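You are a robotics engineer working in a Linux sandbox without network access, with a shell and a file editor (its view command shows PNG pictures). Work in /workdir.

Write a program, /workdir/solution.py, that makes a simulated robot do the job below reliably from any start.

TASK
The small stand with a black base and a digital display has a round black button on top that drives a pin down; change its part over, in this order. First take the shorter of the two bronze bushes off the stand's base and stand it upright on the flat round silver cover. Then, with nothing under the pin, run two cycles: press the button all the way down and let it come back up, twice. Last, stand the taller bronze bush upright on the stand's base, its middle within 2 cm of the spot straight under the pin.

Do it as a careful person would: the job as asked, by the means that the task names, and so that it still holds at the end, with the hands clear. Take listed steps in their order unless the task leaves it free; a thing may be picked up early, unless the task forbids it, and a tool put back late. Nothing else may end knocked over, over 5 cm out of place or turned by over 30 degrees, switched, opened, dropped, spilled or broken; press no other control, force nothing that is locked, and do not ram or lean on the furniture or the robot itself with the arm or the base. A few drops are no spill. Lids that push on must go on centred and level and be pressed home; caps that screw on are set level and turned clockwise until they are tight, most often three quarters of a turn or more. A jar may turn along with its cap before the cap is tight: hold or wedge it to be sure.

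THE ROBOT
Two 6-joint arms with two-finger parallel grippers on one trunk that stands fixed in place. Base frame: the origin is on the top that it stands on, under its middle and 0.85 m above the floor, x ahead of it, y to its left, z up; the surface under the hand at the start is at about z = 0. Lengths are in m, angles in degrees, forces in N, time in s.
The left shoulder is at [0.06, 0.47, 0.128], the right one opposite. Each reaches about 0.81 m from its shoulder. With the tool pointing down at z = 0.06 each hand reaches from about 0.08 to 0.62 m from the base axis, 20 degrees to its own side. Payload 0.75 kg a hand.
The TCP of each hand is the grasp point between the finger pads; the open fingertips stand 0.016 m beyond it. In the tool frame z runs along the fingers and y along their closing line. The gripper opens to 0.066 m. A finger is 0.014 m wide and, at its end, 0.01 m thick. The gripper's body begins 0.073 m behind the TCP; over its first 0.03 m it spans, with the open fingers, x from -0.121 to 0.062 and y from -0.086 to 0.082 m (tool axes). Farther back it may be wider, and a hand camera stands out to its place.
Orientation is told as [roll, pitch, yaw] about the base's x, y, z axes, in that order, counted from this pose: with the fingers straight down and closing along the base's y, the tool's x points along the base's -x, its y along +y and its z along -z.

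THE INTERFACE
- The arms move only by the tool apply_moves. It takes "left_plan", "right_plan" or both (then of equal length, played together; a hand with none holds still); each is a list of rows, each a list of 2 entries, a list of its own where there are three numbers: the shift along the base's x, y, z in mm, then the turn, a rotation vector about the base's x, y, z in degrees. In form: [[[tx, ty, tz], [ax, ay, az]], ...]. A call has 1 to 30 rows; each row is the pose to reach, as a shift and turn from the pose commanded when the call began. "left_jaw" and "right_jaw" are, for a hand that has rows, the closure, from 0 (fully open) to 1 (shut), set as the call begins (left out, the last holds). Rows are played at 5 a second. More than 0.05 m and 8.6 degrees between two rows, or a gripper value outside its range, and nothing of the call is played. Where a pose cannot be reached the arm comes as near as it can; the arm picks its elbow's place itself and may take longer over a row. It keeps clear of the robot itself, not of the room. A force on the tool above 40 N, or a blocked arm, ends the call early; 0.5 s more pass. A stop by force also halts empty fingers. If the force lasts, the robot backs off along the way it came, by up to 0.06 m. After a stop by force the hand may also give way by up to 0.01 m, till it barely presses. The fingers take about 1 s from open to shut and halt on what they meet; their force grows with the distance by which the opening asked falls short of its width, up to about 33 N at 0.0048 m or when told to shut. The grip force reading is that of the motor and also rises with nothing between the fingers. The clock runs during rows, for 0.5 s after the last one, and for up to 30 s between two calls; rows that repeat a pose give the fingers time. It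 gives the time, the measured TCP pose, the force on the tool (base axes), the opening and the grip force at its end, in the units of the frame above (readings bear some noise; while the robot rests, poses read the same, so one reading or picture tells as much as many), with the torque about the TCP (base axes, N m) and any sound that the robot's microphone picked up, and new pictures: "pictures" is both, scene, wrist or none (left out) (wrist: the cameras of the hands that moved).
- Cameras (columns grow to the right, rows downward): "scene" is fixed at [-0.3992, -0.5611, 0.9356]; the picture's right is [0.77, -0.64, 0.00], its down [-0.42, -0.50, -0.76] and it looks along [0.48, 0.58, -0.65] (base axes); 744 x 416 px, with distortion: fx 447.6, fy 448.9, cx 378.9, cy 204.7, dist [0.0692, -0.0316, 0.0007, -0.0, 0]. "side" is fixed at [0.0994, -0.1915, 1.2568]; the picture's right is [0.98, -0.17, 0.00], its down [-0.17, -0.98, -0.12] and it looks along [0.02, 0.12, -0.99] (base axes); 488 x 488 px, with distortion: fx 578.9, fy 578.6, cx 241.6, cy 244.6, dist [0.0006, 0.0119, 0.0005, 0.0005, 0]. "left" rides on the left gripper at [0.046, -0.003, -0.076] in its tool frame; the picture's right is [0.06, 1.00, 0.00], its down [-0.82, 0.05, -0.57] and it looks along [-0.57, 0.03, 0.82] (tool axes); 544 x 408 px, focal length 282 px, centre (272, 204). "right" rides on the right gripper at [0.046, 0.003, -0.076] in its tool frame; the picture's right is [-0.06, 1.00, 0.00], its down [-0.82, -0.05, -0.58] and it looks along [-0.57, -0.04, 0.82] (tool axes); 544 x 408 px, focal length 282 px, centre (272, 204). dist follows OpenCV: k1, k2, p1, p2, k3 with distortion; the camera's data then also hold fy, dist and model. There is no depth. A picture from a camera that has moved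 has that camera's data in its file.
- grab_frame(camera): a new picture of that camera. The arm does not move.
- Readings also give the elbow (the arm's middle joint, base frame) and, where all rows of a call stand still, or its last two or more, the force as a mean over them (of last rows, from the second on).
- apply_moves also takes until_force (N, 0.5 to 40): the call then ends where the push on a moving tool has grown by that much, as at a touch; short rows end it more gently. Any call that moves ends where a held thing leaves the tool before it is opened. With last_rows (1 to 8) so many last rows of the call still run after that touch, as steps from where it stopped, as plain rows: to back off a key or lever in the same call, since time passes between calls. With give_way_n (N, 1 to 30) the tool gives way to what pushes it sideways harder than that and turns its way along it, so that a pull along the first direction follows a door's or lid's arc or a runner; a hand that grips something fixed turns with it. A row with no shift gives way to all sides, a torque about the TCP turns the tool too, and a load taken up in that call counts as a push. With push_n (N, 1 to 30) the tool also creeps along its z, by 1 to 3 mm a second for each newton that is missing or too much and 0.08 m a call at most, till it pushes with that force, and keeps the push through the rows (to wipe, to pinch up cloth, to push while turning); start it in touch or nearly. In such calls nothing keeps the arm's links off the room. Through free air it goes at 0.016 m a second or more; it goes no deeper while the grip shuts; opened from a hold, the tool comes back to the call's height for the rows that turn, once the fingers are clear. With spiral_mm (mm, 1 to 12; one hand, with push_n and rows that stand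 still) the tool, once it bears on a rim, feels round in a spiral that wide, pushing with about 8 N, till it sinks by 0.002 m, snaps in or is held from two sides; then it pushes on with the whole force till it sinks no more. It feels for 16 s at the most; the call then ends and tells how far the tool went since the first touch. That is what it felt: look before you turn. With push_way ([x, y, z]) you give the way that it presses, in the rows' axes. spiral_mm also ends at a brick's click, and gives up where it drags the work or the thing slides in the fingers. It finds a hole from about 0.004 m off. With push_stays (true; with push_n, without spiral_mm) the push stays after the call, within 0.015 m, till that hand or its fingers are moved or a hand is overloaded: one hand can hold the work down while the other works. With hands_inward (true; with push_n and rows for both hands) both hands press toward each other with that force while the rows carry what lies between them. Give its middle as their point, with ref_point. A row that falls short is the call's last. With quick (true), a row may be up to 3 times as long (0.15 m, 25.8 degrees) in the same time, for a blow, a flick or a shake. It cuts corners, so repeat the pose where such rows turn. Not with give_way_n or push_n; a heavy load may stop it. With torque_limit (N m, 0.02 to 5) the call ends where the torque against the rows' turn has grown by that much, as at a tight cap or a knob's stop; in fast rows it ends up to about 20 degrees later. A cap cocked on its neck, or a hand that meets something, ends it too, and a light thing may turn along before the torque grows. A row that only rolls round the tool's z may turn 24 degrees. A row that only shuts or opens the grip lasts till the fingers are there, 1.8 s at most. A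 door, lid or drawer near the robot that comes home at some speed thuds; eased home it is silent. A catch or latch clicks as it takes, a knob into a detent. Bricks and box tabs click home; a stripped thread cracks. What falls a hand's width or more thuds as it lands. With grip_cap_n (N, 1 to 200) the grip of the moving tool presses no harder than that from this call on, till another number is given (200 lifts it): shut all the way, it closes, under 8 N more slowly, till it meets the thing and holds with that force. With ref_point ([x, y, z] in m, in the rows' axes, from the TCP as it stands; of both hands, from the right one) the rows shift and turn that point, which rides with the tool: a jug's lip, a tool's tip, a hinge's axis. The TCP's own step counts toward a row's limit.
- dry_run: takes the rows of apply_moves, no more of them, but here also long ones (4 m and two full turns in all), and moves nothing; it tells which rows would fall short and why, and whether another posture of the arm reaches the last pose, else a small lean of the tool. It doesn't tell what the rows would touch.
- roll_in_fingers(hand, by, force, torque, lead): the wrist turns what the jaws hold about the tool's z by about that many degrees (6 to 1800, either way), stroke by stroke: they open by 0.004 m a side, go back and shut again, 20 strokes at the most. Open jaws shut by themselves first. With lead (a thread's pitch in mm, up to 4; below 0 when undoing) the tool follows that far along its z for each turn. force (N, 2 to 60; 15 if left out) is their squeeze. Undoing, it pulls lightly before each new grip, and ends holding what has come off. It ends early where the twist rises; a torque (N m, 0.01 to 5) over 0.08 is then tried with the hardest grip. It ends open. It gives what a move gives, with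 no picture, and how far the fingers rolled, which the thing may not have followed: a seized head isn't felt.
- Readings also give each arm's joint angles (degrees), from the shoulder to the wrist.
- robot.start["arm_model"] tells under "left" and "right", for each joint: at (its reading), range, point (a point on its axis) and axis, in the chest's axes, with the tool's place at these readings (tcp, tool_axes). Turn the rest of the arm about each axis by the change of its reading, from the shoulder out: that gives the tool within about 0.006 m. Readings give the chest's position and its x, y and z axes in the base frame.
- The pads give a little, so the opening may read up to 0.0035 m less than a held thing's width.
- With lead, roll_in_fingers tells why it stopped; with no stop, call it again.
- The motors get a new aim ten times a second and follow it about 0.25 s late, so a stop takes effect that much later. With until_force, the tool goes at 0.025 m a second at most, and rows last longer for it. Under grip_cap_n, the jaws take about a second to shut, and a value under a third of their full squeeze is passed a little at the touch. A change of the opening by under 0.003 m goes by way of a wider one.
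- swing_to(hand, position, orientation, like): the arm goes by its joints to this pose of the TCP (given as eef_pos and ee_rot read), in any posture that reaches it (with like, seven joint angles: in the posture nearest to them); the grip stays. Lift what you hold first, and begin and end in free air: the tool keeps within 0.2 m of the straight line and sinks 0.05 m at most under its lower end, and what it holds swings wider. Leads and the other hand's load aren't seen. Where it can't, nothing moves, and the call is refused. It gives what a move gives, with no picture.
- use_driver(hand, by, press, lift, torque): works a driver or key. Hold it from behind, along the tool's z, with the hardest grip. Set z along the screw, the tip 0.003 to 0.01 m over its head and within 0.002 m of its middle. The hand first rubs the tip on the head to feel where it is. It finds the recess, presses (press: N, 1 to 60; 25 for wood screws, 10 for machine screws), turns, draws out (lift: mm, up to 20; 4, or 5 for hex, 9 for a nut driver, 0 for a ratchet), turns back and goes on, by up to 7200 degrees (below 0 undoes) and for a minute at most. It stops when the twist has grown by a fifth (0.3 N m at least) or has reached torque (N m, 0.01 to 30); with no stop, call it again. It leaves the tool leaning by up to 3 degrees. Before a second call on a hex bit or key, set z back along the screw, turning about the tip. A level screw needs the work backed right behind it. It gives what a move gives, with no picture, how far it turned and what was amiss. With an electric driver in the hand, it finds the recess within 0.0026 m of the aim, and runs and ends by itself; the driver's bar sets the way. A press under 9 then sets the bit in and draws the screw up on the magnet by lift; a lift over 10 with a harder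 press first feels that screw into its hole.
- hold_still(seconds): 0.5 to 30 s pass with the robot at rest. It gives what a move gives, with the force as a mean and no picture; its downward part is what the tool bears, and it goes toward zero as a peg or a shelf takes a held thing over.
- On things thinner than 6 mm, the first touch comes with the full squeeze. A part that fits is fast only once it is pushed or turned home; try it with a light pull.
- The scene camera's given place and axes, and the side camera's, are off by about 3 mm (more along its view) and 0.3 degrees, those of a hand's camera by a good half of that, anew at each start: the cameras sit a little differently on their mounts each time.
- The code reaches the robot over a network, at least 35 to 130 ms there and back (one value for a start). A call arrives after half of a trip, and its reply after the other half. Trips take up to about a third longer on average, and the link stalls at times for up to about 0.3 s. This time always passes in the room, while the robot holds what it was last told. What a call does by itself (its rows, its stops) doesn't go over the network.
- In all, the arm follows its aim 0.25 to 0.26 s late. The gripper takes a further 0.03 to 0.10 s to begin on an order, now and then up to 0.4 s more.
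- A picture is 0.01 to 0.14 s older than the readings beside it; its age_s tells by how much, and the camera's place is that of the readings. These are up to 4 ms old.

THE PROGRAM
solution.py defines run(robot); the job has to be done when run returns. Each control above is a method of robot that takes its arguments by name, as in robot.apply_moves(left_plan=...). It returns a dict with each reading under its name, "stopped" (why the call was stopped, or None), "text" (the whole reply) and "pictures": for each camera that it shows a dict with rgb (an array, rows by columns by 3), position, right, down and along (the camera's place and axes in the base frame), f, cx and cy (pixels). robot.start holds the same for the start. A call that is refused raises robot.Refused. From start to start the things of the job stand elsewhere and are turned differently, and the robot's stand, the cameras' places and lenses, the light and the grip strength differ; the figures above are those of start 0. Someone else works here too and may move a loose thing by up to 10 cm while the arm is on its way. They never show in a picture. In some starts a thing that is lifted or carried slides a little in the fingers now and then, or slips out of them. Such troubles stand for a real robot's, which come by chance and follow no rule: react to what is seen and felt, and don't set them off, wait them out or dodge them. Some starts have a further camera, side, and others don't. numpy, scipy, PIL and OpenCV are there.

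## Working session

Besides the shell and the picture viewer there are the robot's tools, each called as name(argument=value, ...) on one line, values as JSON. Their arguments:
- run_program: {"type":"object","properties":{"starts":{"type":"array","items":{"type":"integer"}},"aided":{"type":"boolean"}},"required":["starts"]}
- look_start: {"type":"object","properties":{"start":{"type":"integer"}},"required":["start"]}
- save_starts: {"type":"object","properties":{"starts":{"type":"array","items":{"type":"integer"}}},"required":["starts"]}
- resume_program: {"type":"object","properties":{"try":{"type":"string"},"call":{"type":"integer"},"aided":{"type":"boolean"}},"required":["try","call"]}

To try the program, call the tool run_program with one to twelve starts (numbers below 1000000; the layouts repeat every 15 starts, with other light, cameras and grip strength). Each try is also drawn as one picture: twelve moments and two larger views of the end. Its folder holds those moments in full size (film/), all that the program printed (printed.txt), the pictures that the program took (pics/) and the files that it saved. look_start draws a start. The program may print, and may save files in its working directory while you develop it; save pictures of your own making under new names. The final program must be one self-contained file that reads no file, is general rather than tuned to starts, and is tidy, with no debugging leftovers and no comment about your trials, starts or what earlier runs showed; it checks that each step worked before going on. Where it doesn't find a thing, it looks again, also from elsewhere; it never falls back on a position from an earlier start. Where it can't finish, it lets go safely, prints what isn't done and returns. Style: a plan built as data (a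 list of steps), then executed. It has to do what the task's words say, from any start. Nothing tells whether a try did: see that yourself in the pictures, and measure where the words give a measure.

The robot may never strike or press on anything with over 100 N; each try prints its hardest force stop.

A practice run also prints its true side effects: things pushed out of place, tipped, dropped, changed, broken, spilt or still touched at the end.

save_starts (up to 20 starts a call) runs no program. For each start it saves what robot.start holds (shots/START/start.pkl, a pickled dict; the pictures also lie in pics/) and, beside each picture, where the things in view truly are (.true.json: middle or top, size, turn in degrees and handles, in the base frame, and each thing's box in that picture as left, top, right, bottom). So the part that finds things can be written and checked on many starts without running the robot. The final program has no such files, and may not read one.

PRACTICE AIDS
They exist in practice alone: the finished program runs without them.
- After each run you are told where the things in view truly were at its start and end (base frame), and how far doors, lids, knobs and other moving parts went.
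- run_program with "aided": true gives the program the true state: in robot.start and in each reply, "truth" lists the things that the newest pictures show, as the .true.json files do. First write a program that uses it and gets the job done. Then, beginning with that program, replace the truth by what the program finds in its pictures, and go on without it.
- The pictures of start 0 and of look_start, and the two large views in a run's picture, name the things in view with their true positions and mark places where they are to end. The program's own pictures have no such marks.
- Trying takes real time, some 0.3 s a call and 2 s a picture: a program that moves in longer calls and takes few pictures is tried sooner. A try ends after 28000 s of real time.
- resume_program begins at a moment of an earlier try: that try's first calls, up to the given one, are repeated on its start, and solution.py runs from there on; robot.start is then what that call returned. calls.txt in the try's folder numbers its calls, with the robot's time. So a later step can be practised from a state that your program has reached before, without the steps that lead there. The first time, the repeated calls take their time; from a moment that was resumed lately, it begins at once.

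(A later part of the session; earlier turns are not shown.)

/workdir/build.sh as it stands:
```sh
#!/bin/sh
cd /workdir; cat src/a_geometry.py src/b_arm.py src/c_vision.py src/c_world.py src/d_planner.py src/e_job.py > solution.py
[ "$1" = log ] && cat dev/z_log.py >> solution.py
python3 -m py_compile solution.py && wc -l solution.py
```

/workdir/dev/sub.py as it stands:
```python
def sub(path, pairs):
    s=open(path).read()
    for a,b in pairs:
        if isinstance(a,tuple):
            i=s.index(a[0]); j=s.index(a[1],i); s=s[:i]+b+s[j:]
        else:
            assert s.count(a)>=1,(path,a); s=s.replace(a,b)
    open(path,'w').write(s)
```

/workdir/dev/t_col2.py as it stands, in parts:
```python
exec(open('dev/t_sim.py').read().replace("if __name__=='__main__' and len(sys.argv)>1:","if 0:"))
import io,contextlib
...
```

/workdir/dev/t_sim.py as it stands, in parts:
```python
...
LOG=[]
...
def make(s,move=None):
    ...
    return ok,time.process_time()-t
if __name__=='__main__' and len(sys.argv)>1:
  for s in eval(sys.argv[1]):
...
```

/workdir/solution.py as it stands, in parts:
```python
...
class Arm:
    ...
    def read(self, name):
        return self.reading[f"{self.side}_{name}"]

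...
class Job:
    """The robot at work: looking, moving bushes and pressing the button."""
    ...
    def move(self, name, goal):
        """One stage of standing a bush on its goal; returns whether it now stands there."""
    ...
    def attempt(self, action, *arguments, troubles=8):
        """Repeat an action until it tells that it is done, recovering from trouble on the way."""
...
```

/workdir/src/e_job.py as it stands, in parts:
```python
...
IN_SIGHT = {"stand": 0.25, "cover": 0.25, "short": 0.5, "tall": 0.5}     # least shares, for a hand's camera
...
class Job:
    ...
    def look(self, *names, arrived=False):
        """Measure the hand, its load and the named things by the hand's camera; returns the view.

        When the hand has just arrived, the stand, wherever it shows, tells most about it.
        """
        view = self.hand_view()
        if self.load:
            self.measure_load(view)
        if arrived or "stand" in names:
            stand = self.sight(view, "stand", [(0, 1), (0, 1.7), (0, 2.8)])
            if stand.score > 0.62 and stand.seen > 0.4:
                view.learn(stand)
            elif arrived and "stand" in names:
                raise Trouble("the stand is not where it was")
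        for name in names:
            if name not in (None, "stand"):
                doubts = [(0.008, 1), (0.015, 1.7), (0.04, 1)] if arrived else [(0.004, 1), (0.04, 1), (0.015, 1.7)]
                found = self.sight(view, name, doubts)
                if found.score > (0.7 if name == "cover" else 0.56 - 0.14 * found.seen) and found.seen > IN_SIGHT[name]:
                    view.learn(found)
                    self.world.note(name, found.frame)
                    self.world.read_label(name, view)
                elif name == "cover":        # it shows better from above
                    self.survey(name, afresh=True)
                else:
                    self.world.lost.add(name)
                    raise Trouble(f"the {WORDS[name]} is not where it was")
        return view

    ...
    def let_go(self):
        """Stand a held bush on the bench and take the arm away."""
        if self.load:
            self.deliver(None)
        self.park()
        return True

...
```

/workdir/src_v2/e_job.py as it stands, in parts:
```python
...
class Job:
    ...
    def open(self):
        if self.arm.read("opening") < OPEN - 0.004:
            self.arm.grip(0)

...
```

```bash
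cd /workdir; export OMP_NUM_THREADS=1; cat > /tmp/t.py <<'E'
exec(open('dev/t_sim.py').read().replace("if __name__=='__main__' and len(sys.argv)>1:","if 0:"))
for s in range(15):
    j=make(s); LOG.clear(); j.move('short','cover'); ok=j.attempt(Job.let_go,troubles=3); print(s,ok,j.arm,j.load,' | '.join(l for l in LOG if l[:2]!='sw'))
E
python3 /tmp/t.py & python3 dev/t_sim.py "range(15)" > /tmp/a.txt; wait; cut -c1-150 /tmp/a.txt; ./build.sh; awk 'length>120{print FILENAME":"FNR": "length}' src/*.py; python3 -m pyflakes solution.py 2>&1 | head; python3 - <<'E'
import re,collections
s=open('/workdir/solution.py').read()
names=set(re.findall(r'^(?:def|class) (\w+)|^    def (\w+)|^([A-Z_]+)\b',s,re.M)); names={x for t in names for x in t if x}|set(re.findall(r'\b[A-Z][A-Z_]{2,}\b',s))
print([n for n in names if len(re.findall(r'\b'+n+r'\b',s))<2])
E
```

```text
0 True None None PICK short r lean63 h0 r0.79 | PUT None [ 0.29 -0.07] h0 r0.79
1 True None None PICK short r lean63 h0 r0.79 | PUT None [ 0.29 -0.28] h-10 r0.79
2 True None None PICK short r lean63 h0 r0.79 | PUT None [ 0.33 -0.14] h0 r0.79
3 True None None PICK short r lean63 h0 r0.79 | PUT None [ 0.29 -0.06] h0 r0.79
4 True None None PICK short r lean63 h0 r0.79 | PUT None [ 0.29 -0.12] h0 r0.79
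5 True None None PICK short r lean63 h0 r0.79 | PUT None [ 0.29 -0.09] h0 r0.79
6 True None None PICK short l lean63 h0 r0.79 | PUT None [0.29 0.07] h0 r0.79
7 True None None PICK short r lean63 h0 r0.79 | PUT None [ 0.29 -0.05] h10 r0.79
8 True None None PICK short r lean63 h0 r0.79 | PUT None [ 0.29 -0.13] h0 r0.79
9 True None None PICK short r lean63 h0 r0.79 | PUT None [ 0.29 -0.17] h0 r0.79
10 True None None PICK short r lean63 h0 r0.79 | PUT None [ 0.29 -0.18] h0 r0.79
11 True None None PICK short r lean63 h0 r0.79 | PUT None [ 0.29 -0.07] h0 r0.79
12 True None None PICK short r lean63 h0 r0.79 | PUT None [ 0.29 -0.12] h0 r0.79
13 True None None PICK short r lean63 h0 r0.79 | PUT None [ 0.29 -0.03] h10 r0.79
14 True None None PICK short r lean63 h0 r0.79 | PUT None [ 0.29 -0.18] h0 r0.79
0 True 9.9s PICK short r lean63 h0 r0.79 | PUT cover [ 0.04 -0.18] h20 r0.79 | PICK tall r lean10 h20 r0.78 | PUT None [0.2 0. ] h60 r1.00 | PICK tall
1 True 5.1s PICK short r lean63 h0 r0.79 | PUT cover [ 0.15 -0.28] h-10 r0.79 | PICK tall r lean63 h30 r1.00 | PUT stand  h-10 r0.84
2 True 6.0s PICK short r lean63 h0 r0.79 | PUT cover [ 0.09 -0.24] h0 r0.79 | PICK tall r lean63 h30 r1.00 | PUT stand  h0 r0.85
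3 True 6.6s PICK short r lean63 h0 r0.79 | PUT cover [ 0.12 -0.17] h0 r0.79 | PICK tall l lean63 h-20 r1.00 | PUT stand  h-10 r0.84
4 True 5.2s PICK short r lean63 h0 r0.79 | PUT cover [ 0.16 -0.21] h0 r0.79 | PICK tall r lean63 h60 r1.00 | PUT stand  h0 r0.85
5 True 5.7s PICK short r lean63 h0 r0.79 | PUT cover [ 0.05 -0.24] h20 r0.79 | PICK tall r lean63 h100 r1.00 | PUT stand  h10 r0.84
6 True 20.7s PICK short l lean63 h0 r0.79 | PUT None [0.29 0.07] h0 r0.79 | PICK short l lean45 h0 r0.68 | PUT cover [0.15 0.03] h-50 r0.68 | PICK tal
7 True 6.4s PICK short r lean63 h0 r0.79 | PUT cover [ 0.09 -0.18] h10 r0.79 | PICK tall l lean63 h-40 r1.00 | PUT stand  h-10 r0.84
8 True 6.0s PICK short r lean63 h0 r0.79 | PUT cover [ 0.04 -0.25] h20 r0.79 | PICK tall r lean63 h130 r0.94 | PUT stand  h10 r0.84
9 True 7.6s PICK short r lean63 h0 r0.79 | PUT cover [ 0.09 -0.19] h10 r0.79 | PICK tall r lean45 h50 r0.93 | PUT None [ 0.29 -0.17] h0 r0.79 | PICK t
10 True 5.1s PICK short r lean63 h0 r0.79 | PUT cover [ 0.07 -0.27] h10 r0.79 | PICK tall r lean63 h60 r1.00 | PUT stand  h-10 r0.84
11 True 6.8s PICK short r lean63 h0 r0.79 | PUT cover [ 0.07 -0.29] h0 r0.63 | PICK tall r lean63 h100 r1.00 | PUT stand  h10 r0.84
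12 True 6.3s PICK short r lean63 h0 r0.79 | PUT cover [ 0.06 -0.16] h10 r0.79 | PICK tall l lean63 h-70 r0.65 | PUT stand  h-10 r0.73
13 True 5.8s PICK short r lean63 h0 r0.79 | PUT cover [ 0.11 -0.13] h10 r0.79 | PICK tall l lean63 h0 r0.97 | PUT stand  h0 r0.85
14 True 7.4s PICK short r lean63 h0 r0.79 | PUT cover [ 0.11 -0.22] h0 r0.79 | PICK* tall r lean66 h40 r0.82 | PUT stand  h0 r0.87
1584 solution.py
src/e_job.py:102: 121
python3.13: No module named pyflakes
['INTER_AREA', 'MORPH_CLOSE', 'FONT_HERSHEY_SIMPLEX', 'CC_STAT_AREA', 'INTER_LINEAR', 'TM_CCOEFF_NORMED', 'TCP']
```

```bash
cd /workdir; python3 - <<'E'
exec(open('dev/sub.py').read())
sub('src/e_job.py',[('''                if found.score > (0.7 if name == "cover" else 0.56 - 0.14 * found.seen) and found.seen > IN_SIGHT[name]:''',
'''                clear = 0.7 if name == "cover" else 0.56 - 0.14 * found.seen
                if found.score > clear and found.seen > IN_SIGHT[name]:'''),
('"""Stand a held bush on the bench and take the arm away."""','"""Set a held bush down nearby and take the arm away."""')])
E
./build.sh log
```

```text
1671 solution.py
```

run_program(starts=[100,101,102,103,104,105,106,107,108,109,110,111])

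```text
start 100: the program ran to its end; ended at 255 s after 144 calls; force stops 0; side effects: none; picture: runs/026_start100/film.png
truly, at the start (base frame, m): bronze bush middle [0.33, -0.176, 0.061], turned -90.0 degrees; bearing cover middle [0.067, -0.271, 0.006], turned 159.0 degrees; gauge plunger middle [0.333, -0.176, 0.203], slid to -0.0 (shut 0.0, open 0.07); bronze bush middle [0.052, -0.101, 0.025], turned 56.0 degrees; gauge table top [0.333, -0.176, 0.045], turned 180.0 degrees; metal ring middle [0.39, 0.375, 0.135], turned -100.0 degrees; twenty-ninth bench conveyor roller middle [0.39, 0.474, 0.044], turned to -0.0 degrees (shut 0.0, open 360.0); thirtieth bench conveyor roller middle [0.39, 0.428, 0.044], turned to -0.0 degrees (shut 0.0, open 360.0); twenty-eighth bench conveyor roller middle [0.39, 0.52, 0.044], turned to 0.0 degrees (shut 0.0, open 360.0); metal ring middle [0.39, 0.7, 0.135], turned -86.0 degrees; thirty-first bench conveyor roller middle [0.39, 0.382, 0.044], turned to -0.0 degrees (shut 0.0, open 360.0); twenty-seventh bench conveyor roller middle [0.39, 0.565, 0.044], turned to 0.0 degrees (shut 0.0, open 360.0); bench scale middle [0.372, -0.571, 0.03], turned -90.0 degrees; thirty-second bench conveyor roller middle [0.39, 0.337, 0.044], turned to -0.0 degrees (shut 0.0, open 360.0); twenty-sixth bench conveyor roller middle [0.39, 0.611, 0.044], turned to 0.0 degrees (shut 0.0, open 360.0); thirty-third bench conveyor roller middle [0.39, 0.291, 0.044], turned to -0.0 degrees (shut 0.0, open 360.0)
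truly, at the end (base frame, m): bronze bush middle [0.07, -0.272, 0.028], turned -1.0 degrees; bearing cover middle [0.067, -0.271, 0.006], turned 159.0 degrees; gauge plunger middle [0.333, -0.176, 0.203], slid to -0.0 (shut 0.0, open 0.07); bronze bush middle [0.336, -0.173, 0.07], turned -1.0 degrees; gauge table top [0.333, -0.176, 0.045], turned 180.0 degrees; metal ring middle [0.39, 0.375, 0.135], turned -100.0 degrees; twenty-ninth bench conveyor roller middle [0.39, 0.474, 0.044], turned to -0.0 degrees (shut 0.0, open 360.0); thirtieth bench conveyor roller middle [0.39, 0.428, 0.044], turned to -0.0 degrees (shut 0.0, open 360.0); twenty-eighth bench conveyor roller middle [0.39, 0.52, 0.044], turned to 0.0 degrees (shut 0.0, open 360.0); metal ring middle [0.39, 0.7, 0.135], turned -86.0 degrees; thirty-first bench conveyor roller middle [0.39, 0.382, 0.044], turned to -0.0 degrees (shut 0.0, open 360.0); twenty-seventh bench conveyor roller middle [0.39, 0.565, 0.044], turned to 0.0 degrees (shut 0.0, open 360.0); thirty-second bench conveyor roller middle [0.39, 0.337, 0.044], turned to -0.0 degrees (shut 0.0, open 360.0); twenty-sixth bench conveyor roller middle [0.39, 0.611, 0.044], turned to 0.0 degrees (shut 0.0, open 360.0); thirty-third bench conveyor roller middle [0.39, 0.291, 0.044], turned to -0.0 degrees (shut 0.0, open 360.0); twenty-fifth bench conveyor roller middle [0.39, 0.657, 0.044], turned to 0.0 degrees (shut 0.0, open 360.0)
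truly, parts that move: gauge plunger slides from 0 (shut) to 70 (open) mm: -0 at the start, -0 to 70 on the way, -0 at the end; twenty-ninth bench conveyor roller turns from 0 (shut) to 360 (open) degrees: -0 at the start, -0 to -0 on the way, -0 at the end; thirtieth bench conveyor roller turns from 0 (shut) to 360 (open) degrees: -0 at the start, -0 to -0 on the way, -0 at the end; twenty-eighth bench conveyor roller turns from 0 (shut) to 360 (open) degrees: 0 at the start, 0 to 0 on the way, 0 at the end; thirty-first bench conveyor roller turns from 0 (shut) to 360 (open) degrees: -0 at the start, -0 to -0 on the way, -0 at the end; twenty-seventh bench conveyor roller turns from 0 (shut) to 360 (open) degrees: 0 at the start, 0 to 0 on the way, 0 at the end; thirty-second bench conveyor roller turns from 0 (shut) to 360 (open) degrees: -0 at the start, -0 to -0 on the way, -0 at the end; twenty-sixth bench conveyor roller turns from 0 (shut) to 360 (open) degrees: 0 at the start, 0 to 0 on the way, 0 at the end
Trouble: the right hand was stopped in row 9 (right hand): the held thing left the tool; the commanded pose is now the measured one
Done: stand the shorter bush on the cover
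Done: run the first cycle
Done: run the second cycle
Done: stand the taller bush under the pin
Done: clear the hands and check both bushes

start 101: the program ran to its end; ended at 254 s after 134 calls; force stops 0; side effects: none; picture: runs/026_start101/film.png
truly, at the start (base frame, m): bronze bush middle [0.33, -0.073, 0.061], turned -90.0 degrees; bearing cover middle [0.066, -0.289, 0.006], turned 172.0 degrees; gauge plunger middle [0.333, -0.073, 0.203], slid to -0.0 (shut 0.0, open 0.07); bronze bush middle [0.156, -0.005, 0.025], turned 106.0 degrees; gauge table top [0.333, -0.073, 0.045], turned 180.0 degrees; metal ring middle [0.39, 0.325, 0.135], turned -100.0 degrees; metal ring middle [0.39, 0.65, 0.135], turned -86.0 degrees; twenty-eighth bench conveyor roller middle [0.39, 0.47, 0.044], turned to 0.0 degrees (shut 0.0, open 360.0); twenty-seventh bench conveyor roller middle [0.39, 0.515, 0.044], turned to 0.0 degrees (shut 0.0, open 360.0); twenty-ninth bench conveyor roller middle [0.39, 0.424, 0.044], turned to -0.0 degrees (shut 0.0, open 360.0); bench scale middle [0.372, -0.468, 0.03], turned -90.0 degrees; twenty-sixth bench conveyor roller middle [0.39, 0.561, 0.044], turned to 0.0 degrees (shut 0.0, open 360.0); tare button middle [0.207, -0.543, 0.042], slid to -0.0 (shut 0.0, open 0.002); thirtieth bench conveyor roller middle [0.39, 0.378, 0.044], turned to -0.0 degrees (shut 0.0, open 360.0); twenty-fifth bench conveyor roller middle [0.39, 0.607, 0.044], turned to 0.0 degrees (shut 0.0, open 360.0); thirty-first bench conveyor roller middle [0.39, 0.332, 0.044], turned to -0.0 degrees (shut 0.0, open 360.0)
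truly, at the end (base frame, m): bronze bush middle [0.064, -0.289, 0.028], turned -80.0 degrees; bearing cover middle [0.066, -0.289, 0.006], turned 172.0 degrees; gauge plunger middle [0.333, -0.073, 0.203], slid to -0.0 (shut 0.0, open 0.07); bronze bush middle [0.338, -0.07, 0.07], turned 16.0 degrees; gauge table top [0.333, -0.073, 0.045], turned 180.0 degrees; metal ring middle [0.39, 0.325, 0.135], turned -100.0 degrees; metal ring middle [0.39, 0.65, 0.135], turned -86.0 degrees; twenty-eighth bench conveyor roller middle [0.39, 0.47, 0.044], turned to 0.0 degrees (shut 0.0, open 360.0); twenty-seventh bench conveyor roller middle [0.39, 0.515, 0.044], turned to 0.0 degrees (shut 0.0, open 360.0); twenty-ninth bench conveyor roller middle [0.39, 0.424, 0.044], turned to -0.0 degrees (shut 0.0, open 360.0); twenty-sixth bench conveyor roller middle [0.39, 0.561, 0.044], turned to 0.0 degrees (shut 0.0, open 360.0); thirtieth bench conveyor roller middle [0.39, 0.378, 0.044], turned to -0.0 degrees (shut 0.0, open 360.0); twenty-fifth bench conveyor roller middle [0.39, 0.607, 0.044], turned to 0.0 degrees (shut 0.0, open 360.0); thirty-first bench conveyor roller middle [0.39, 0.332, 0.044], turned to -0.0 degrees (shut 0.0, open 360.0); twenty-fourth bench conveyor roller middle [0.39, 0.653, 0.044], turned to 0.0 degrees (shut 0.0, open 360.0); thirty-second bench conveyor roller middle [0.39, 0.287, 0.044], turned to -0.0 degrees (shut 0.0, open 360.0)
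truly, parts that move: gauge plunger slides from 0 (shut) to 70 (open) mm: -0 at the start, -0 to 70 on the way, -0 at the end; twenty-eighth bench conveyor roller turns from 0 (shut) to 360 (open) degrees: 0 at the start, 0 to 0 on the way, 0 at the end; twenty-seventh bench conveyor roller turns from 0 (shut) to 360 (open) degrees: 0 at the start, 0 to 0 on the way, 0 at the end; twenty-ninth bench conveyor roller turns from 0 (shut) to 360 (open) degrees: -0 at the start, -0 to -0 on the way, -0 at the end; twenty-sixth bench conveyor roller turns from 0 (shut) to 360 (open) degrees: 0 at the start, 0 to 0 on the way, 0 at the end; tare button slides from 0 (shut) to 2 (open) mm: -0 at the start, -0 to -0 on the way, -0 at the end; thirtieth bench conveyor roller turns from 0 (shut) to 360 (open) degrees: -0 at the start, -0 to -0 on the way, -0 at the end; twenty-fifth bench conveyor roller turns from 0 (shut) to 360 (open) degrees: 0 at the start, 0 to 0 on the way, 0 at the end
Done: stand the shorter bush on the cover
Done: run the first cycle
Done: run the second cycle
Done: stand the taller bush under the pin
Done: clear the hands and check both bushes

start 102: the program ran to its end; ended at 262 s after 131 calls; force stops 0; side effects: none; picture: runs/026_start102/film.png
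truly, at the start (base frame, m): bronze bush middle [0.33, -0.125, 0.061], turned -90.0 degrees; bearing cover middle [0.065, -0.165, 0.006], turned -133.0 degrees; gauge plunger middle [0.333, -0.125, 0.203], slid to -0.0 (shut 0.0, open 0.07); bronze bush middle [0.098, 0.049, 0.025], turned 141.0 degrees; gauge table top [0.333, -0.125, 0.045], turned 180.0 degrees; metal ring middle [0.39, 0.425, 0.135], turned -100.0 degrees; thirtieth bench conveyor roller middle [0.39, 0.478, 0.044], turned to -0.0 degrees (shut 0.0, open 360.0); thirty-first bench conveyor roller middle [0.39, 0.432, 0.044], turned to -0.0 degrees (shut 0.0, open 360.0); twenty-ninth bench conveyor roller middle [0.39, 0.524, 0.044], turned to -0.0 degrees (shut 0.0, open 360.0); bench scale middle [0.372, -0.52, 0.03], turned -90.0 degrees; thirty-second bench conveyor roller middle [0.39, 0.387, 0.044], turned to -0.0 degrees (shut 0.0, open 360.0); twenty-eighth bench conveyor roller middle [0.39, 0.57, 0.044], turned to 0.0 degrees (shut 0.0, open 360.0); thirty-third bench conveyor roller middle [0.39, 0.341, 0.044], turned to -0.0 degrees (shut 0.0, open 360.0); tare button middle [0.207, -0.595, 0.042], slid to -0.0 (shut 0.0, open 0.002); twenty-seventh bench conveyor roller middle [0.39, 0.615, 0.044], turned to 0.0 degrees (shut 0.0, open 360.0); thirty-fourth bench conveyor roller middle [0.39, 0.295, 0.044], turned to 0.0 degrees (shut 0.0, open 360.0)
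truly, at the end (base frame, m): bronze bush middle [0.063, -0.165, 0.028], turned -73.0 degrees; bearing cover middle [0.065, -0.165, 0.006], turned -133.0 degrees; gauge plunger middle [0.333, -0.125, 0.203], slid to -0.0 (shut 0.0, open 0.07); bronze bush middle [0.332, -0.131, 0.07], turned -153.0 degrees; gauge table top [0.333, -0.125, 0.045], turned 180.0 degrees; metal ring middle [0.39, 0.425, 0.135], turned -100.0 degrees; thirtieth bench conveyor roller middle [0.39, 0.478, 0.044], turned to -0.0 degrees (shut 0.0, open 360.0); thirty-first bench conveyor roller middle [0.39, 0.432, 0.044], turned to -0.0 degrees (shut 0.0, open 360.0); twenty-ninth bench conveyor roller middle [0.39, 0.524, 0.044], turned to -0.0 degrees (shut 0.0, open 360.0); metal ring middle [0.39, 0.75, 0.135], turned -86.0 degrees; thirty-second bench conveyor roller middle [0.39, 0.387, 0.044], turned to -0.0 degrees (shut 0.0, open 360.0); tare button middle [0.207, -0.595, 0.042], slid to -0.0 (shut 0.0, open 0.002); twenty-eighth bench conveyor roller middle [0.39, 0.57, 0.044], turned to 0.0 degrees (shut 0.0, open 360.0); bench scale middle [0.372, -0.52, 0.03], turned -90.0 degrees; thirty-third bench conveyor roller middle [0.39, 0.341, 0.044], turned to -0.0 degrees (shut 0.0, open 360.0); twenty-seventh bench conveyor roller middle [0.39, 0.615, 0.044], turned to 0.0 degrees (shut 0.0, open 360.0)
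truly, parts that move: gauge plunger slides from 0 (shut) to 70 (open) mm: -0 at the start, -0 to 70 on the way, -0 at the end; thirtieth bench conveyor roller turns from 0 (shut) to 360 (open) degrees: -0 at the start, -0 to -0 on the way, -0 at the end; thirty-first bench conveyor roller turns from 0 (shut) to 360 (open) degrees: -0 at the start, -0 to -0 on the way, -0 at the end; twenty-ninth bench conveyor roller turns from 0 (shut) to 360 (open) degrees: -0 at the start, -0 to -0 on the way, -0 at the end; thirty-second bench conveyor roller turns from 0 (shut) to 360 (open) degrees: -0 at the start, -0 to -0 on the way, -0 at the end; twenty-eighth bench conveyor roller turns from 0 (shut) to 360 (open) degrees: 0 at the start, 0 to 0 on the way, 0 at the end; thirty-third bench conveyor roller turns from 0 (shut) to 360 (open) degrees: -0 at the start, -0 to -0 on the way, -0 at the end; tare button slides from 0 (shut) to 2 (open) mm: -0 at the start, -0 to -0 on the way, -0 at the end
Done: stand the shorter bush on the cover
Done: run the first cycle
Done: run the second cycle
Done: stand the taller bush under the pin
Done: clear the hands and check both bushes

start 103: the program ran to its end; ended at 317 s after 151 calls; force stops 0; side effects: none; picture: runs/026_start103/film.png
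truly, at the start (base frame, m): bronze bush middle [0.33, -0.029, 0.061], turned -90.0 degrees; bearing cover middle [0.108, -0.133, 0.006], turned -170.0 degrees; gauge plunger middle [0.333, -0.029, 0.203], slid to -0.0 (shut 0.0, open 0.07); bronze bush middle [0.138, 0.192, 0.025], turned 26.0 degrees; gauge table top [0.333, -0.029, 0.045], turned 180.0 degrees; metal ring middle [0.39, 0.325, 0.135], turned -100.0 degrees; metal ring middle [0.39, 0.65, 0.135], turned -86.0 degrees; twenty-eighth bench conveyor roller middle [0.39, 0.47, 0.044], turned to 0.0 degrees (shut 0.0, open 360.0); twenty-ninth bench conveyor roller middle [0.39, 0.424, 0.044], turned to -0.0 degrees (shut 0.0, open 360.0); twenty-seventh bench conveyor roller middle [0.39, 0.515, 0.044], turned to 0.0 degrees (shut 0.0, open 360.0); tare button middle [0.207, -0.499, 0.042], slid to -0.0 (shut 0.0, open 0.002); bench scale middle [0.372, -0.424, 0.03], turned -90.0 degrees; thirtieth bench conveyor roller middle [0.39, 0.378, 0.044], turned to -0.0 degrees (shut 0.0, open 360.0); twenty-sixth bench conveyor roller middle [0.39, 0.561, 0.044], turned to 0.0 degrees (shut 0.0, open 360.0); thirty-first bench conveyor roller middle [0.39, 0.332, 0.044], turned to -0.0 degrees (shut 0.0, open 360.0); twenty-fifth bench conveyor roller middle [0.39, 0.607, 0.044], turned to 0.0 degrees (shut 0.0, open 360.0)
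truly, at the end (base frame, m): bronze bush middle [0.105, -0.13, 0.028], turned -127.0 degrees; bearing cover middle [0.108, -0.133, 0.006], turned -170.0 degrees; gauge plunger middle [0.333, -0.029, 0.203], slid to -0.0 (shut 0.0, open 0.07); bronze bush middle [0.333, -0.028, 0.07], turned 26.0 degrees; gauge table top [0.333, -0.029, 0.045], turned -180.0 degrees; metal ring middle [0.39, 0.325, 0.135], turned -100.0 degrees; metal ring middle [0.39, 0.65, 0.135], turned -86.0 degrees; tare button middle [0.207, -0.499, 0.042], slid to -0.0 (shut 0.0, open 0.002); twenty-eighth bench conveyor roller middle [0.39, 0.47, 0.044], turned to 0.0 degrees (shut 0.0, open 360.0); twenty-ninth bench conveyor roller middle [0.39, 0.424, 0.044], turned to -0.0 degrees (shut 0.0, open 360.0); twenty-seventh bench conveyor roller middle [0.39, 0.515, 0.044], turned to 0.0 degrees (shut 0.0, open 360.0); thirtieth bench conveyor roller middle [0.39, 0.378, 0.044], turned to -0.0 degrees (shut 0.0, open 360.0); twenty-sixth bench conveyor roller middle [0.39, 0.561, 0.044], turned to 0.0 degrees (shut 0.0, open 360.0); bench scale middle [0.372, -0.424, 0.03], turned -90.0 degrees; thirty-first bench conveyor roller middle [0.39, 0.332, 0.044], turned to -0.0 degrees (shut 0.0, open 360.0); twenty-fifth bench conveyor roller middle [0.39, 0.607, 0.044], turned to 0.0 degrees (shut 0.0, open 360.0)
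truly, parts that move: gauge plunger slides from 0 (shut) to 70 (open) mm: -0 at the start, -0 to 70 on the way, -0 at the end; twenty-eighth bench conveyor roller turns from 0 (shut) to 360 (open) degrees: 0 at the start, 0 to 0 on the way, 0 at the end; twenty-ninth bench conveyor roller turns from 0 (shut) to 360 (open) degrees: -0 at the start, -0 to -0 on the way, -0 at the end; twenty-seventh bench conveyor roller turns from 0 (shut) to 360 (open) degrees: 0 at the start, 0 to 0 on the way, 0 at the end; tare button slides from 0 (shut) to 2 (open) mm: -0 at the start, -0 to -0 on the way, -0 at the end; thirtieth bench conveyor roller turns from 0 (shut) to 360 (open) degrees: -0 at the start, -0 to -0 on the way, -0 at the end; twenty-sixth bench conveyor roller turns from 0 (shut) to 360 (open) degrees: 0 at the start, 0 to 0 on the way, 0 at the end; thirty-first bench conveyor roller turns from 0 (shut) to 360 (open) degrees: -0 at the start, -0 to -0 on the way, -0 at the end
Trouble: the shorter bush lies otherwise than planned
Done: stand the shorter bush on the cover
Done: run the first cycle
Done: run the second cycle
Done: stand the taller bush under the pin
Done: clear the hands and check both bushes

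start 104: the program ran to its end; ended at 275 s after 136 calls; force stops 0; side effects: none; picture: runs/026_start104/film.png
truly, at the start (base frame, m): bronze bush middle [0.33, -0.185, 0.061], turned -90.0 degrees; bearing cover middle [0.109, -0.218, 0.006], turned -134.0 degrees; gauge plunger middle [0.333, -0.185, 0.203], slid to -0.0 (shut 0.0, open 0.07); bronze bush middle [0.161, -0.061, 0.025], turned -112.0 degrees; gauge table top [0.333, -0.185, 0.045], turned 180.0 degrees; metal ring middle [0.39, 0.55, 0.135], turned -86.0 degrees; twenty-sixth bench conveyor roller middle [0.39, 0.461, 0.044], turned to 0.0 degrees (shut 0.0, open 360.0); twenty-fifth bench conveyor roller middle [0.39, 0.507, 0.044], turned to 0.0 degrees (shut 0.0, open 360.0); twenty-seventh bench conveyor roller middle [0.39, 0.415, 0.044], turned to 0.0 degrees (shut 0.0, open 360.0); twenty-fourth bench conveyor roller middle [0.39, 0.553, 0.044], turned to 0.0 degrees (shut 0.0, open 360.0); twenty-eighth bench conveyor roller middle [0.39, 0.37, 0.044], turned to 0.0 degrees (shut 0.0, open 360.0); metal ring middle [0.39, 0.225, 0.135], turned -100.0 degrees; bench scale middle [0.372, -0.58, 0.03], turned -90.0 degrees; twenty-third bench conveyor roller middle [0.39, 0.598, 0.044], turned to 0.0 degrees (shut 0.0, open 360.0); twenty-ninth bench conveyor roller middle [0.39, 0.324, 0.044], turned to -0.0 degrees (shut 0.0, open 360.0); twenty-second bench conveyor roller middle [0.39, 0.644, 0.044], turned to 0.0 degrees (shut 0.0, open 360.0)
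truly, at the end (base frame, m): bronze bush middle [0.104, -0.216, 0.028], turned -31.0 degrees; bearing cover middle [0.109, -0.218, 0.006], turned -134.0 degrees; gauge plunger middle [0.333, -0.185, 0.203], slid to -0.0 (shut 0.0, open 0.07); bronze bush middle [0.336, -0.184, 0.07], turned -151.0 degrees; gauge table top [0.333, -0.185, 0.045], turned -180.0 degrees; metal ring middle [0.39, 0.55, 0.135], turned -86.0 degrees; twenty-sixth bench conveyor roller middle [0.39, 0.461, 0.044], turned to 0.0 degrees (shut 0.0, open 360.0); twenty-fifth bench conveyor roller middle [0.39, 0.507, 0.044], turned to 0.0 degrees (shut 0.0, open 360.0); twenty-seventh bench conveyor roller middle [0.39, 0.415, 0.044], turned to 0.0 degrees (shut 0.0, open 360.0); twenty-fourth bench conveyor roller middle [0.39, 0.553, 0.044], turned to 0.0 degrees (shut 0.0, open 360.0); twenty-eighth bench conveyor roller middle [0.39, 0.37, 0.044], turned to 0.0 degrees (shut 0.0, open 360.0); metal ring middle [0.39, 0.225, 0.135], turned -100.0 degrees; twenty-third bench conveyor roller middle [0.39, 0.598, 0.044], turned to 0.0 degrees (shut 0.0, open 360.0); twenty-ninth bench conveyor roller middle [0.39, 0.324, 0.044], turned to -0.0 degrees (shut 0.0, open 360.0); twenty-second bench conveyor roller middle [0.39, 0.644, 0.044], turned to 0.0 degrees (shut 0.0, open 360.0); thirtieth bench conveyor roller middle [0.39, 0.278, 0.044], turned to -0.0 degrees (shut 0.0, open 360.0)
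truly, parts that move: gauge plunger slides from 0 (shut) to 70 (open) mm: -0 at the start, -0 to 70 on the way, -0 at the end; twenty-sixth bench conveyor roller turns from 0 (shut) to 360 (open) degrees: 0 at the start, 0 to 0 on the way, 0 at the end; twenty-fifth bench conveyor roller turns from 0 (shut) to 360 (open) degrees: 0 at the start, 0 to 0 on the way, 0 at the end; twenty-seventh bench conveyor roller turns from 0 (shut) to 360 (open) degrees: 0 at the start, 0 to 0 on the way, 0 at the end; twenty-fourth bench conveyor roller turns from 0 (shut) to 360 (open) degrees: 0 at the start, 0 to 0 on the way, 0 at the end; twenty-eighth bench conveyor roller turns from 0 (shut) to 360 (open) degrees: 0 at the start, 0 to 0 on the way, 0 at the end; twenty-third bench conveyor roller turns from 0 (shut) to 360 (open) degrees: 0 at the start, 0 to 0 on the way, 0 at the end; twenty-ninth bench conveyor roller turns from 0 (shut) to 360 (open) degrees: -0 at the start, -0 to -0 on the way, -0 at the end
Trouble: the shorter bush lies otherwise than planned
Done: stand the shorter bush on the cover
Done: run the first cycle
Done: run the second cycle
Done: stand the taller bush under the pin
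Done: clear the hands and check both bushes

start 105: the program ran to its end; ended at 353 s after 188 calls; force stops 0; side effects: none; picture: runs/026_start105/film.png
truly, at the start (base frame, m): bronze bush middle [0.33, -0.074, 0.061], turned -90.0 degrees; bearing cover middle [0.035, -0.184, 0.006], turned 162.0 degrees; gauge plunger middle [0.333, -0.074, 0.203], slid to -0.0 (shut 0.0, open 0.07); bronze bush middle [0.069, 0.074, 0.025], turned 87.0 degrees; gauge table top [0.333, -0.074, 0.045], turned 180.0 degrees; metal ring middle [0.39, 0.325, 0.135], turned -100.0 degrees; metal ring middle [0.39, 0.65, 0.135], turned -86.0 degrees; twenty-eighth bench conveyor roller middle [0.39, 0.47, 0.044], turned to 0.0 degrees (shut 0.0, open 360.0); twenty-ninth bench conveyor roller middle [0.39, 0.424, 0.044], turned to -0.0 degrees (shut 0.0, open 360.0); twenty-seventh bench conveyor roller middle [0.39, 0.515, 0.044], turned to 0.0 degrees (shut 0.0, open 360.0); bench scale middle [0.372, -0.469, 0.03], turned -90.0 degrees; thirtieth bench conveyor roller middle [0.39, 0.378, 0.044], turned to -0.0 degrees (shut 0.0, open 360.0); twenty-sixth bench conveyor roller middle [0.39, 0.561, 0.044], turned to 0.0 degrees (shut 0.0, open 360.0); tare button middle [0.207, -0.544, 0.042], slid to -0.0 (shut 0.0, open 0.002); thirty-first bench conveyor roller middle [0.39, 0.332, 0.044], turned to -0.0 degrees (shut 0.0, open 360.0); twenty-fifth bench conveyor roller middle [0.39, 0.607, 0.044], turned to 0.0 degrees (shut 0.0, open 360.0)
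truly, at the end (base frame, m): bronze bush middle [0.038, -0.182, 0.028], turned -70.0 degrees; bearing cover middle [0.035, -0.184, 0.006], turned 162.0 degrees; gauge plunger middle [0.333, -0.074, 0.203], slid to -0.0 (shut 0.0, open 0.07); bronze bush middle [0.333, -0.07, 0.07], turned 36.0 degrees; gauge table top [0.333, -0.074, 0.045], turned 180.0 degrees; metal ring middle [0.39, 0.325, 0.135], turned -100.0 degrees; metal ring middle [0.39, 0.65, 0.135], turned -86.0 degrees; tare button middle [0.207, -0.544, 0.042], slid to -0.0 (shut 0.0, open 0.002); twenty-eighth bench conveyor roller middle [0.39, 0.47, 0.044], turned to 0.0 degrees (shut 0.0, open 360.0); twenty-ninth bench conveyor roller middle [0.39, 0.424, 0.044], turned to -0.0 degrees (shut 0.0, open 360.0); twenty-seventh bench conveyor roller middle [0.39, 0.515, 0.044], turned to 0.0 degrees (shut 0.0, open 360.0); bench scale middle [0.372, -0.469, 0.03], turned -90.0 degrees; thirtieth bench conveyor roller middle [0.39, 0.378, 0.044], turned to -0.0 degrees (shut 0.0, open 360.0); twenty-sixth bench conveyor roller middle [0.39, 0.561, 0.044], turned to 0.0 degrees (shut 0.0, open 360.0); thirty-first bench conveyor roller middle [0.39, 0.332, 0.044], turned to -0.0 degrees (shut 0.0, open 360.0); twenty-fifth bench conveyor roller middle [0.39, 0.607, 0.044], turned to 0.0 degrees (shut 0.0, open 360.0)
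truly, parts that move: gauge plunger slides from 0 (shut) to 70 (open) mm: -0 at the start, -0 to 70 on the way, -0 at the end; twenty-eighth bench conveyor roller turns from 0 (shut) to 360 (open) degrees: 0 at the start, 0 to 0 on the way, 0 at the end; twenty-ninth bench conveyor roller turns from 0 (shut) to 360 (open) degrees: -0 at the start, -0 to -0 on the way, -0 at the end; twenty-seventh bench conveyor roller turns from 0 (shut) to 360 (open) degrees: 0 at the start, 0 to 0 on the way, 0 at the end; thirtieth bench conveyor roller turns from 0 (shut) to 360 (open) degrees: -0 at the start, -0 to -0 on the way, -0 at the end; twenty-sixth bench conveyor roller turns from 0 (shut) to 360 (open) degrees: 0 at the start, 0 to 0 on the way, 0 at the end; tare button slides from 0 (shut) to 2 (open) mm: -0 at the start, -0 to -0 on the way, -0 at the end; thirty-first bench conveyor roller turns from 0 (shut) to 360 (open) degrees: -0 at the start, -0 to -0 on the way, -0 at the end
Done: stand the shorter bush on the cover
Done: run the first cycle
Done: run the second cycle
Done: stand the taller bush under the pin
Done: clear the hands and check both bushes

start 106: the program ran to its end; ended at 224 s after 127 calls; force stops 0; side effects: none; picture: runs/026_start106/film.png
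truly, at the start (base frame, m): bronze bush middle [0.33, -0.284, 0.061], turned -90.0 degrees; bearing cover middle [0.152, -0.283, 0.006], turned -146.0 degrees; gauge plunger middle [0.333, -0.284, 0.203], slid to -0.0 (shut 0.0, open 0.07); bronze bush middle [0.135, -0.099, 0.025], turned -42.0 degrees; gauge table top [0.333, -0.284, 0.045], turned 180.0 degrees; metal ring middle [0.39, 0.55, 0.135], turned -86.0 degrees; twenty-sixth bench conveyor roller middle [0.39, 0.461, 0.044], turned to 0.0 degrees (shut 0.0, open 360.0); twenty-fifth bench conveyor roller middle [0.39, 0.507, 0.044], turned to 0.0 degrees (shut 0.0, open 360.0); twenty-seventh bench conveyor roller middle [0.39, 0.415, 0.044], turned to 0.0 degrees (shut 0.0, open 360.0); twenty-fourth bench conveyor roller middle [0.39, 0.553, 0.044], turned to 0.0 degrees (shut 0.0, open 360.0); twenty-eighth bench conveyor roller middle [0.39, 0.37, 0.044], turned to 0.0 degrees (shut 0.0, open 360.0); metal ring middle [0.39, 0.225, 0.135], turned -100.0 degrees; twenty-third bench conveyor roller middle [0.39, 0.598, 0.044], turned to 0.0 degrees (shut 0.0, open 360.0); twenty-ninth bench conveyor roller middle [0.39, 0.324, 0.044], turned to -0.0 degrees (shut 0.0, open 360.0); height gauge middle [0.38, -0.284, 0.143], turned -90.0 degrees; twenty-second bench conveyor roller middle [0.39, 0.644, 0.044], turned to 0.0 degrees (shut 0.0, open 360.0)
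truly, at the end (base frame, m): bronze bush middle [0.155, -0.28, 0.028], turned -100.0 degrees; bearing cover middle [0.152, -0.283, 0.006], turned -146.0 degrees; gauge plunger middle [0.333, -0.284, 0.203], slid to -0.0 (shut 0.0, open 0.07); bronze bush middle [0.334, -0.282, 0.07], turned -82.0 degrees; gauge table top [0.333, -0.284, 0.045], turned 180.0 degrees; metal ring middle [0.39, 0.55, 0.135], turned -86.0 degrees; twenty-sixth bench conveyor roller middle [0.39, 0.461, 0.044], turned to 0.0 degrees (shut 0.0, open 360.0); twenty-fifth bench conveyor roller middle [0.39, 0.507, 0.044], turned to 0.0 degrees (shut 0.0, open 360.0); twenty-seventh bench conveyor roller middle [0.39, 0.415, 0.044], turned to 0.0 degrees (shut 0.0, open 360.0); twenty-fourth bench conveyor roller middle [0.39, 0.553, 0.044], turned to 0.0 degrees (shut 0.0, open 360.0); twenty-eighth bench conveyor roller middle [0.39, 0.37, 0.044], turned to 0.0 degrees (shut 0.0, open 360.0); metal ring middle [0.39, 0.225, 0.135], turned -100.0 degrees; twenty-third bench conveyor roller middle [0.39, 0.598, 0.044], turned to 0.0 degrees (shut 0.0, open 360.0); twenty-ninth bench conveyor roller middle [0.39, 0.324, 0.044], turned to -0.0 degrees (shut 0.0, open 360.0); twenty-second bench conveyor roller middle [0.39, 0.644, 0.044], turned to 0.0 degrees (shut 0.0, open 360.0); thirtieth bench conveyor roller middle [0.39, 0.278, 0.044], turned to -0.0 degrees (shut 0.0, open 360.0)
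truly, parts that move: gauge plunger slides from 0 (shut) to 70 (open) mm: -0 at the start, -0 to 70 on the way, -0 at the end; twenty-sixth bench conveyor roller turns from 0 (shut) to 360 (open) degrees: 0 at the start, 0 to 0 on the way, 0 at the end; twenty-fifth bench conveyor roller turns from 0 (shut) to 360 (open) degrees: 0 at the start, 0 to 0 on the way, 0 at the end; twenty-seventh bench conveyor roller turns from 0 (shut) to 360 (open) degrees: 0 at the start, 0 to 0 on the way, 0 at the end; twenty-fourth bench conveyor roller turns from 0 (shut) to 360 (open) degrees: 0 at the start, 0 to 0 on the way, 0 at the end; twenty-eighth bench conveyor roller turns from 0 (shut) to 360 (open) degrees: 0 at the start, 0 to 0 on the way, 0 at the end; twenty-third bench conveyor roller turns from 0 (shut) to 360 (open) degrees: 0 at the start, 0 to 0 on the way, 0 at the end; twenty-ninth bench conveyor roller turns from 0 (shut) to 360 (open) degrees: -0 at the start, -0 to -0 on the way, -0 at the end
Done: stand the shorter bush on the cover
Done: run the first cycle
Done: run the second cycle
Done: stand the taller bush under the pin
Done: clear the hands and check both bushes

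start 107: the program ran to its end; ended at 280 s after 139 calls; force stops 0; side effects: none; picture: runs/026_start107/film.png
truly, at the start (base frame, m): bronze bush middle [0.368, -0.14, 0.061], turned -90.0 degrees; bearing cover middle [0.093, -0.244, 0.006], turned 179.0 degrees; gauge plunger middle [0.371, -0.14, 0.203], slid to -0.0 (shut 0.0, open 0.07); bronze bush middle [0.173, -0.089, 0.025], turned 82.0 degrees; gauge table top [0.371, -0.14, 0.045], turned 180.0 degrees; metal ring middle [0.39, 0.325, 0.135], turned -100.0 degrees; metal ring middle [0.39, 0.65, 0.135], turned -86.0 degrees; twenty-eighth bench conveyor roller middle [0.39, 0.47, 0.044], turned to 0.0 degrees (shut 0.0, open 360.0); twenty-ninth bench conveyor roller middle [0.39, 0.424, 0.044], turned to -0.0 degrees (shut 0.0, open 360.0); twenty-seventh bench conveyor roller middle [0.39, 0.515, 0.044], turned to 0.0 degrees (shut 0.0, open 360.0); thirtieth bench conveyor roller middle [0.39, 0.378, 0.044], turned to -0.0 degrees (shut 0.0, open 360.0); twenty-sixth bench conveyor roller middle [0.39, 0.561, 0.044], turned to 0.0 degrees (shut 0.0, open 360.0); bench scale middle [0.41, -0.535, 0.03], turned -90.0 degrees; tare button middle [0.245, -0.61, 0.042], slid to -0.0 (shut 0.0, open 0.002); thirty-first bench conveyor roller middle [0.39, 0.332, 0.044], turned to -0.0 degrees (shut 0.0, open 360.0); twenty-fifth bench conveyor roller middle [0.39, 0.607, 0.044], turned to 0.0 degrees (shut 0.0, open 360.0)
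truly, at the end (base frame, m): bronze bush middle [0.091, -0.242, 0.028], turned -5.0 degrees; bearing cover middle [0.093, -0.244, 0.006], turned 179.0 degrees; gauge plunger middle [0.371, -0.14, 0.203], slid to -0.0 (shut 0.0, open 0.07); bronze bush middle [0.37, -0.132, 0.07], turned 52.0 degrees; gauge table top [0.371, -0.14, 0.045], turned 180.0 degrees; metal ring middle [0.39, 0.325, 0.135], turned -100.0 degrees; metal ring middle [0.39, 0.65, 0.135], turned -86.0 degrees; twenty-eighth bench conveyor roller middle [0.39, 0.47, 0.044], turned to 0.0 degrees (shut 0.0, open 360.0); twenty-ninth bench conveyor roller middle [0.39, 0.424, 0.044], turned to -0.0 degrees (shut 0.0, open 360.0); twenty-seventh bench conveyor roller middle [0.39, 0.515, 0.044], turned to 0.0 degrees (shut 0.0, open 360.0); thirtieth bench conveyor roller middle [0.39, 0.378, 0.044], turned to -0.0 degrees (shut 0.0, open 360.0); twenty-sixth bench conveyor roller middle [0.39, 0.561, 0.044], turned to 0.0 degrees (shut 0.0, open 360.0); thirty-first bench conveyor roller middle [0.39, 0.332, 0.044], turned to -0.0 degrees (shut 0.0, open 360.0); twenty-fifth bench conveyor roller middle [0.39, 0.607, 0.044], turned to 0.0 degrees (shut 0.0, open 360.0); thirty-second bench conveyor roller middle [0.39, 0.287, 0.044], turned to -0.0 degrees (shut 0.0, open 360.0); twenty-fourth bench conveyor roller middle [0.39, 0.653, 0.044], turned to 0.0 degrees (shut 0.0, open 360.0)
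truly, parts that move: gauge plunger slides from 0 (shut) to 70 (open) mm: -0 at the start, -0 to 70 on the way, -0 at the end; twenty-eighth bench conveyor roller turns from 0 (shut) to 360 (open) degrees: 0 at the start, 0 to 0 on the way, 0 at the end; twenty-ninth bench conveyor roller turns from 0 (shut) to 360 (open) degrees: -0 at the start, -0 to -0 on the way, -0 at the end; twenty-seventh bench conveyor roller turns from 0 (shut) to 360 (open) degrees: 0 at the start, 0 to 0 on the way, 0 at the end; thirtieth bench conveyor roller turns from 0 (shut) to 360 (open) degrees: -0 at the start, -0 to -0 on the way, -0 at the end; twenty-sixth bench conveyor roller turns from 0 (shut) to 360 (open) degrees: 0 at the start, 0 to 0 on the way, 0 at the end; tare button slides from 0 (shut) to 2 (open) mm: -0 at the start, -0 to -0 on the way, -0 at the end; thirty-first bench conveyor roller turns from 0 (shut) to 360 (open) degrees: -0 at the start, -0 to -0 on the way, -0 at the end
Trouble: the shorter bush lies otherwise than planned
Done: stand the shorter bush on the cover
Done: run the first cycle
Done: run the second cycle
Done: stand the taller bush under the pin
Done: clear the hands and check both bushes

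start 108: the program ran to its end; ended at 265 s after 147 calls; force stops 0; side effects: none; picture: runs/026_start108/film.png
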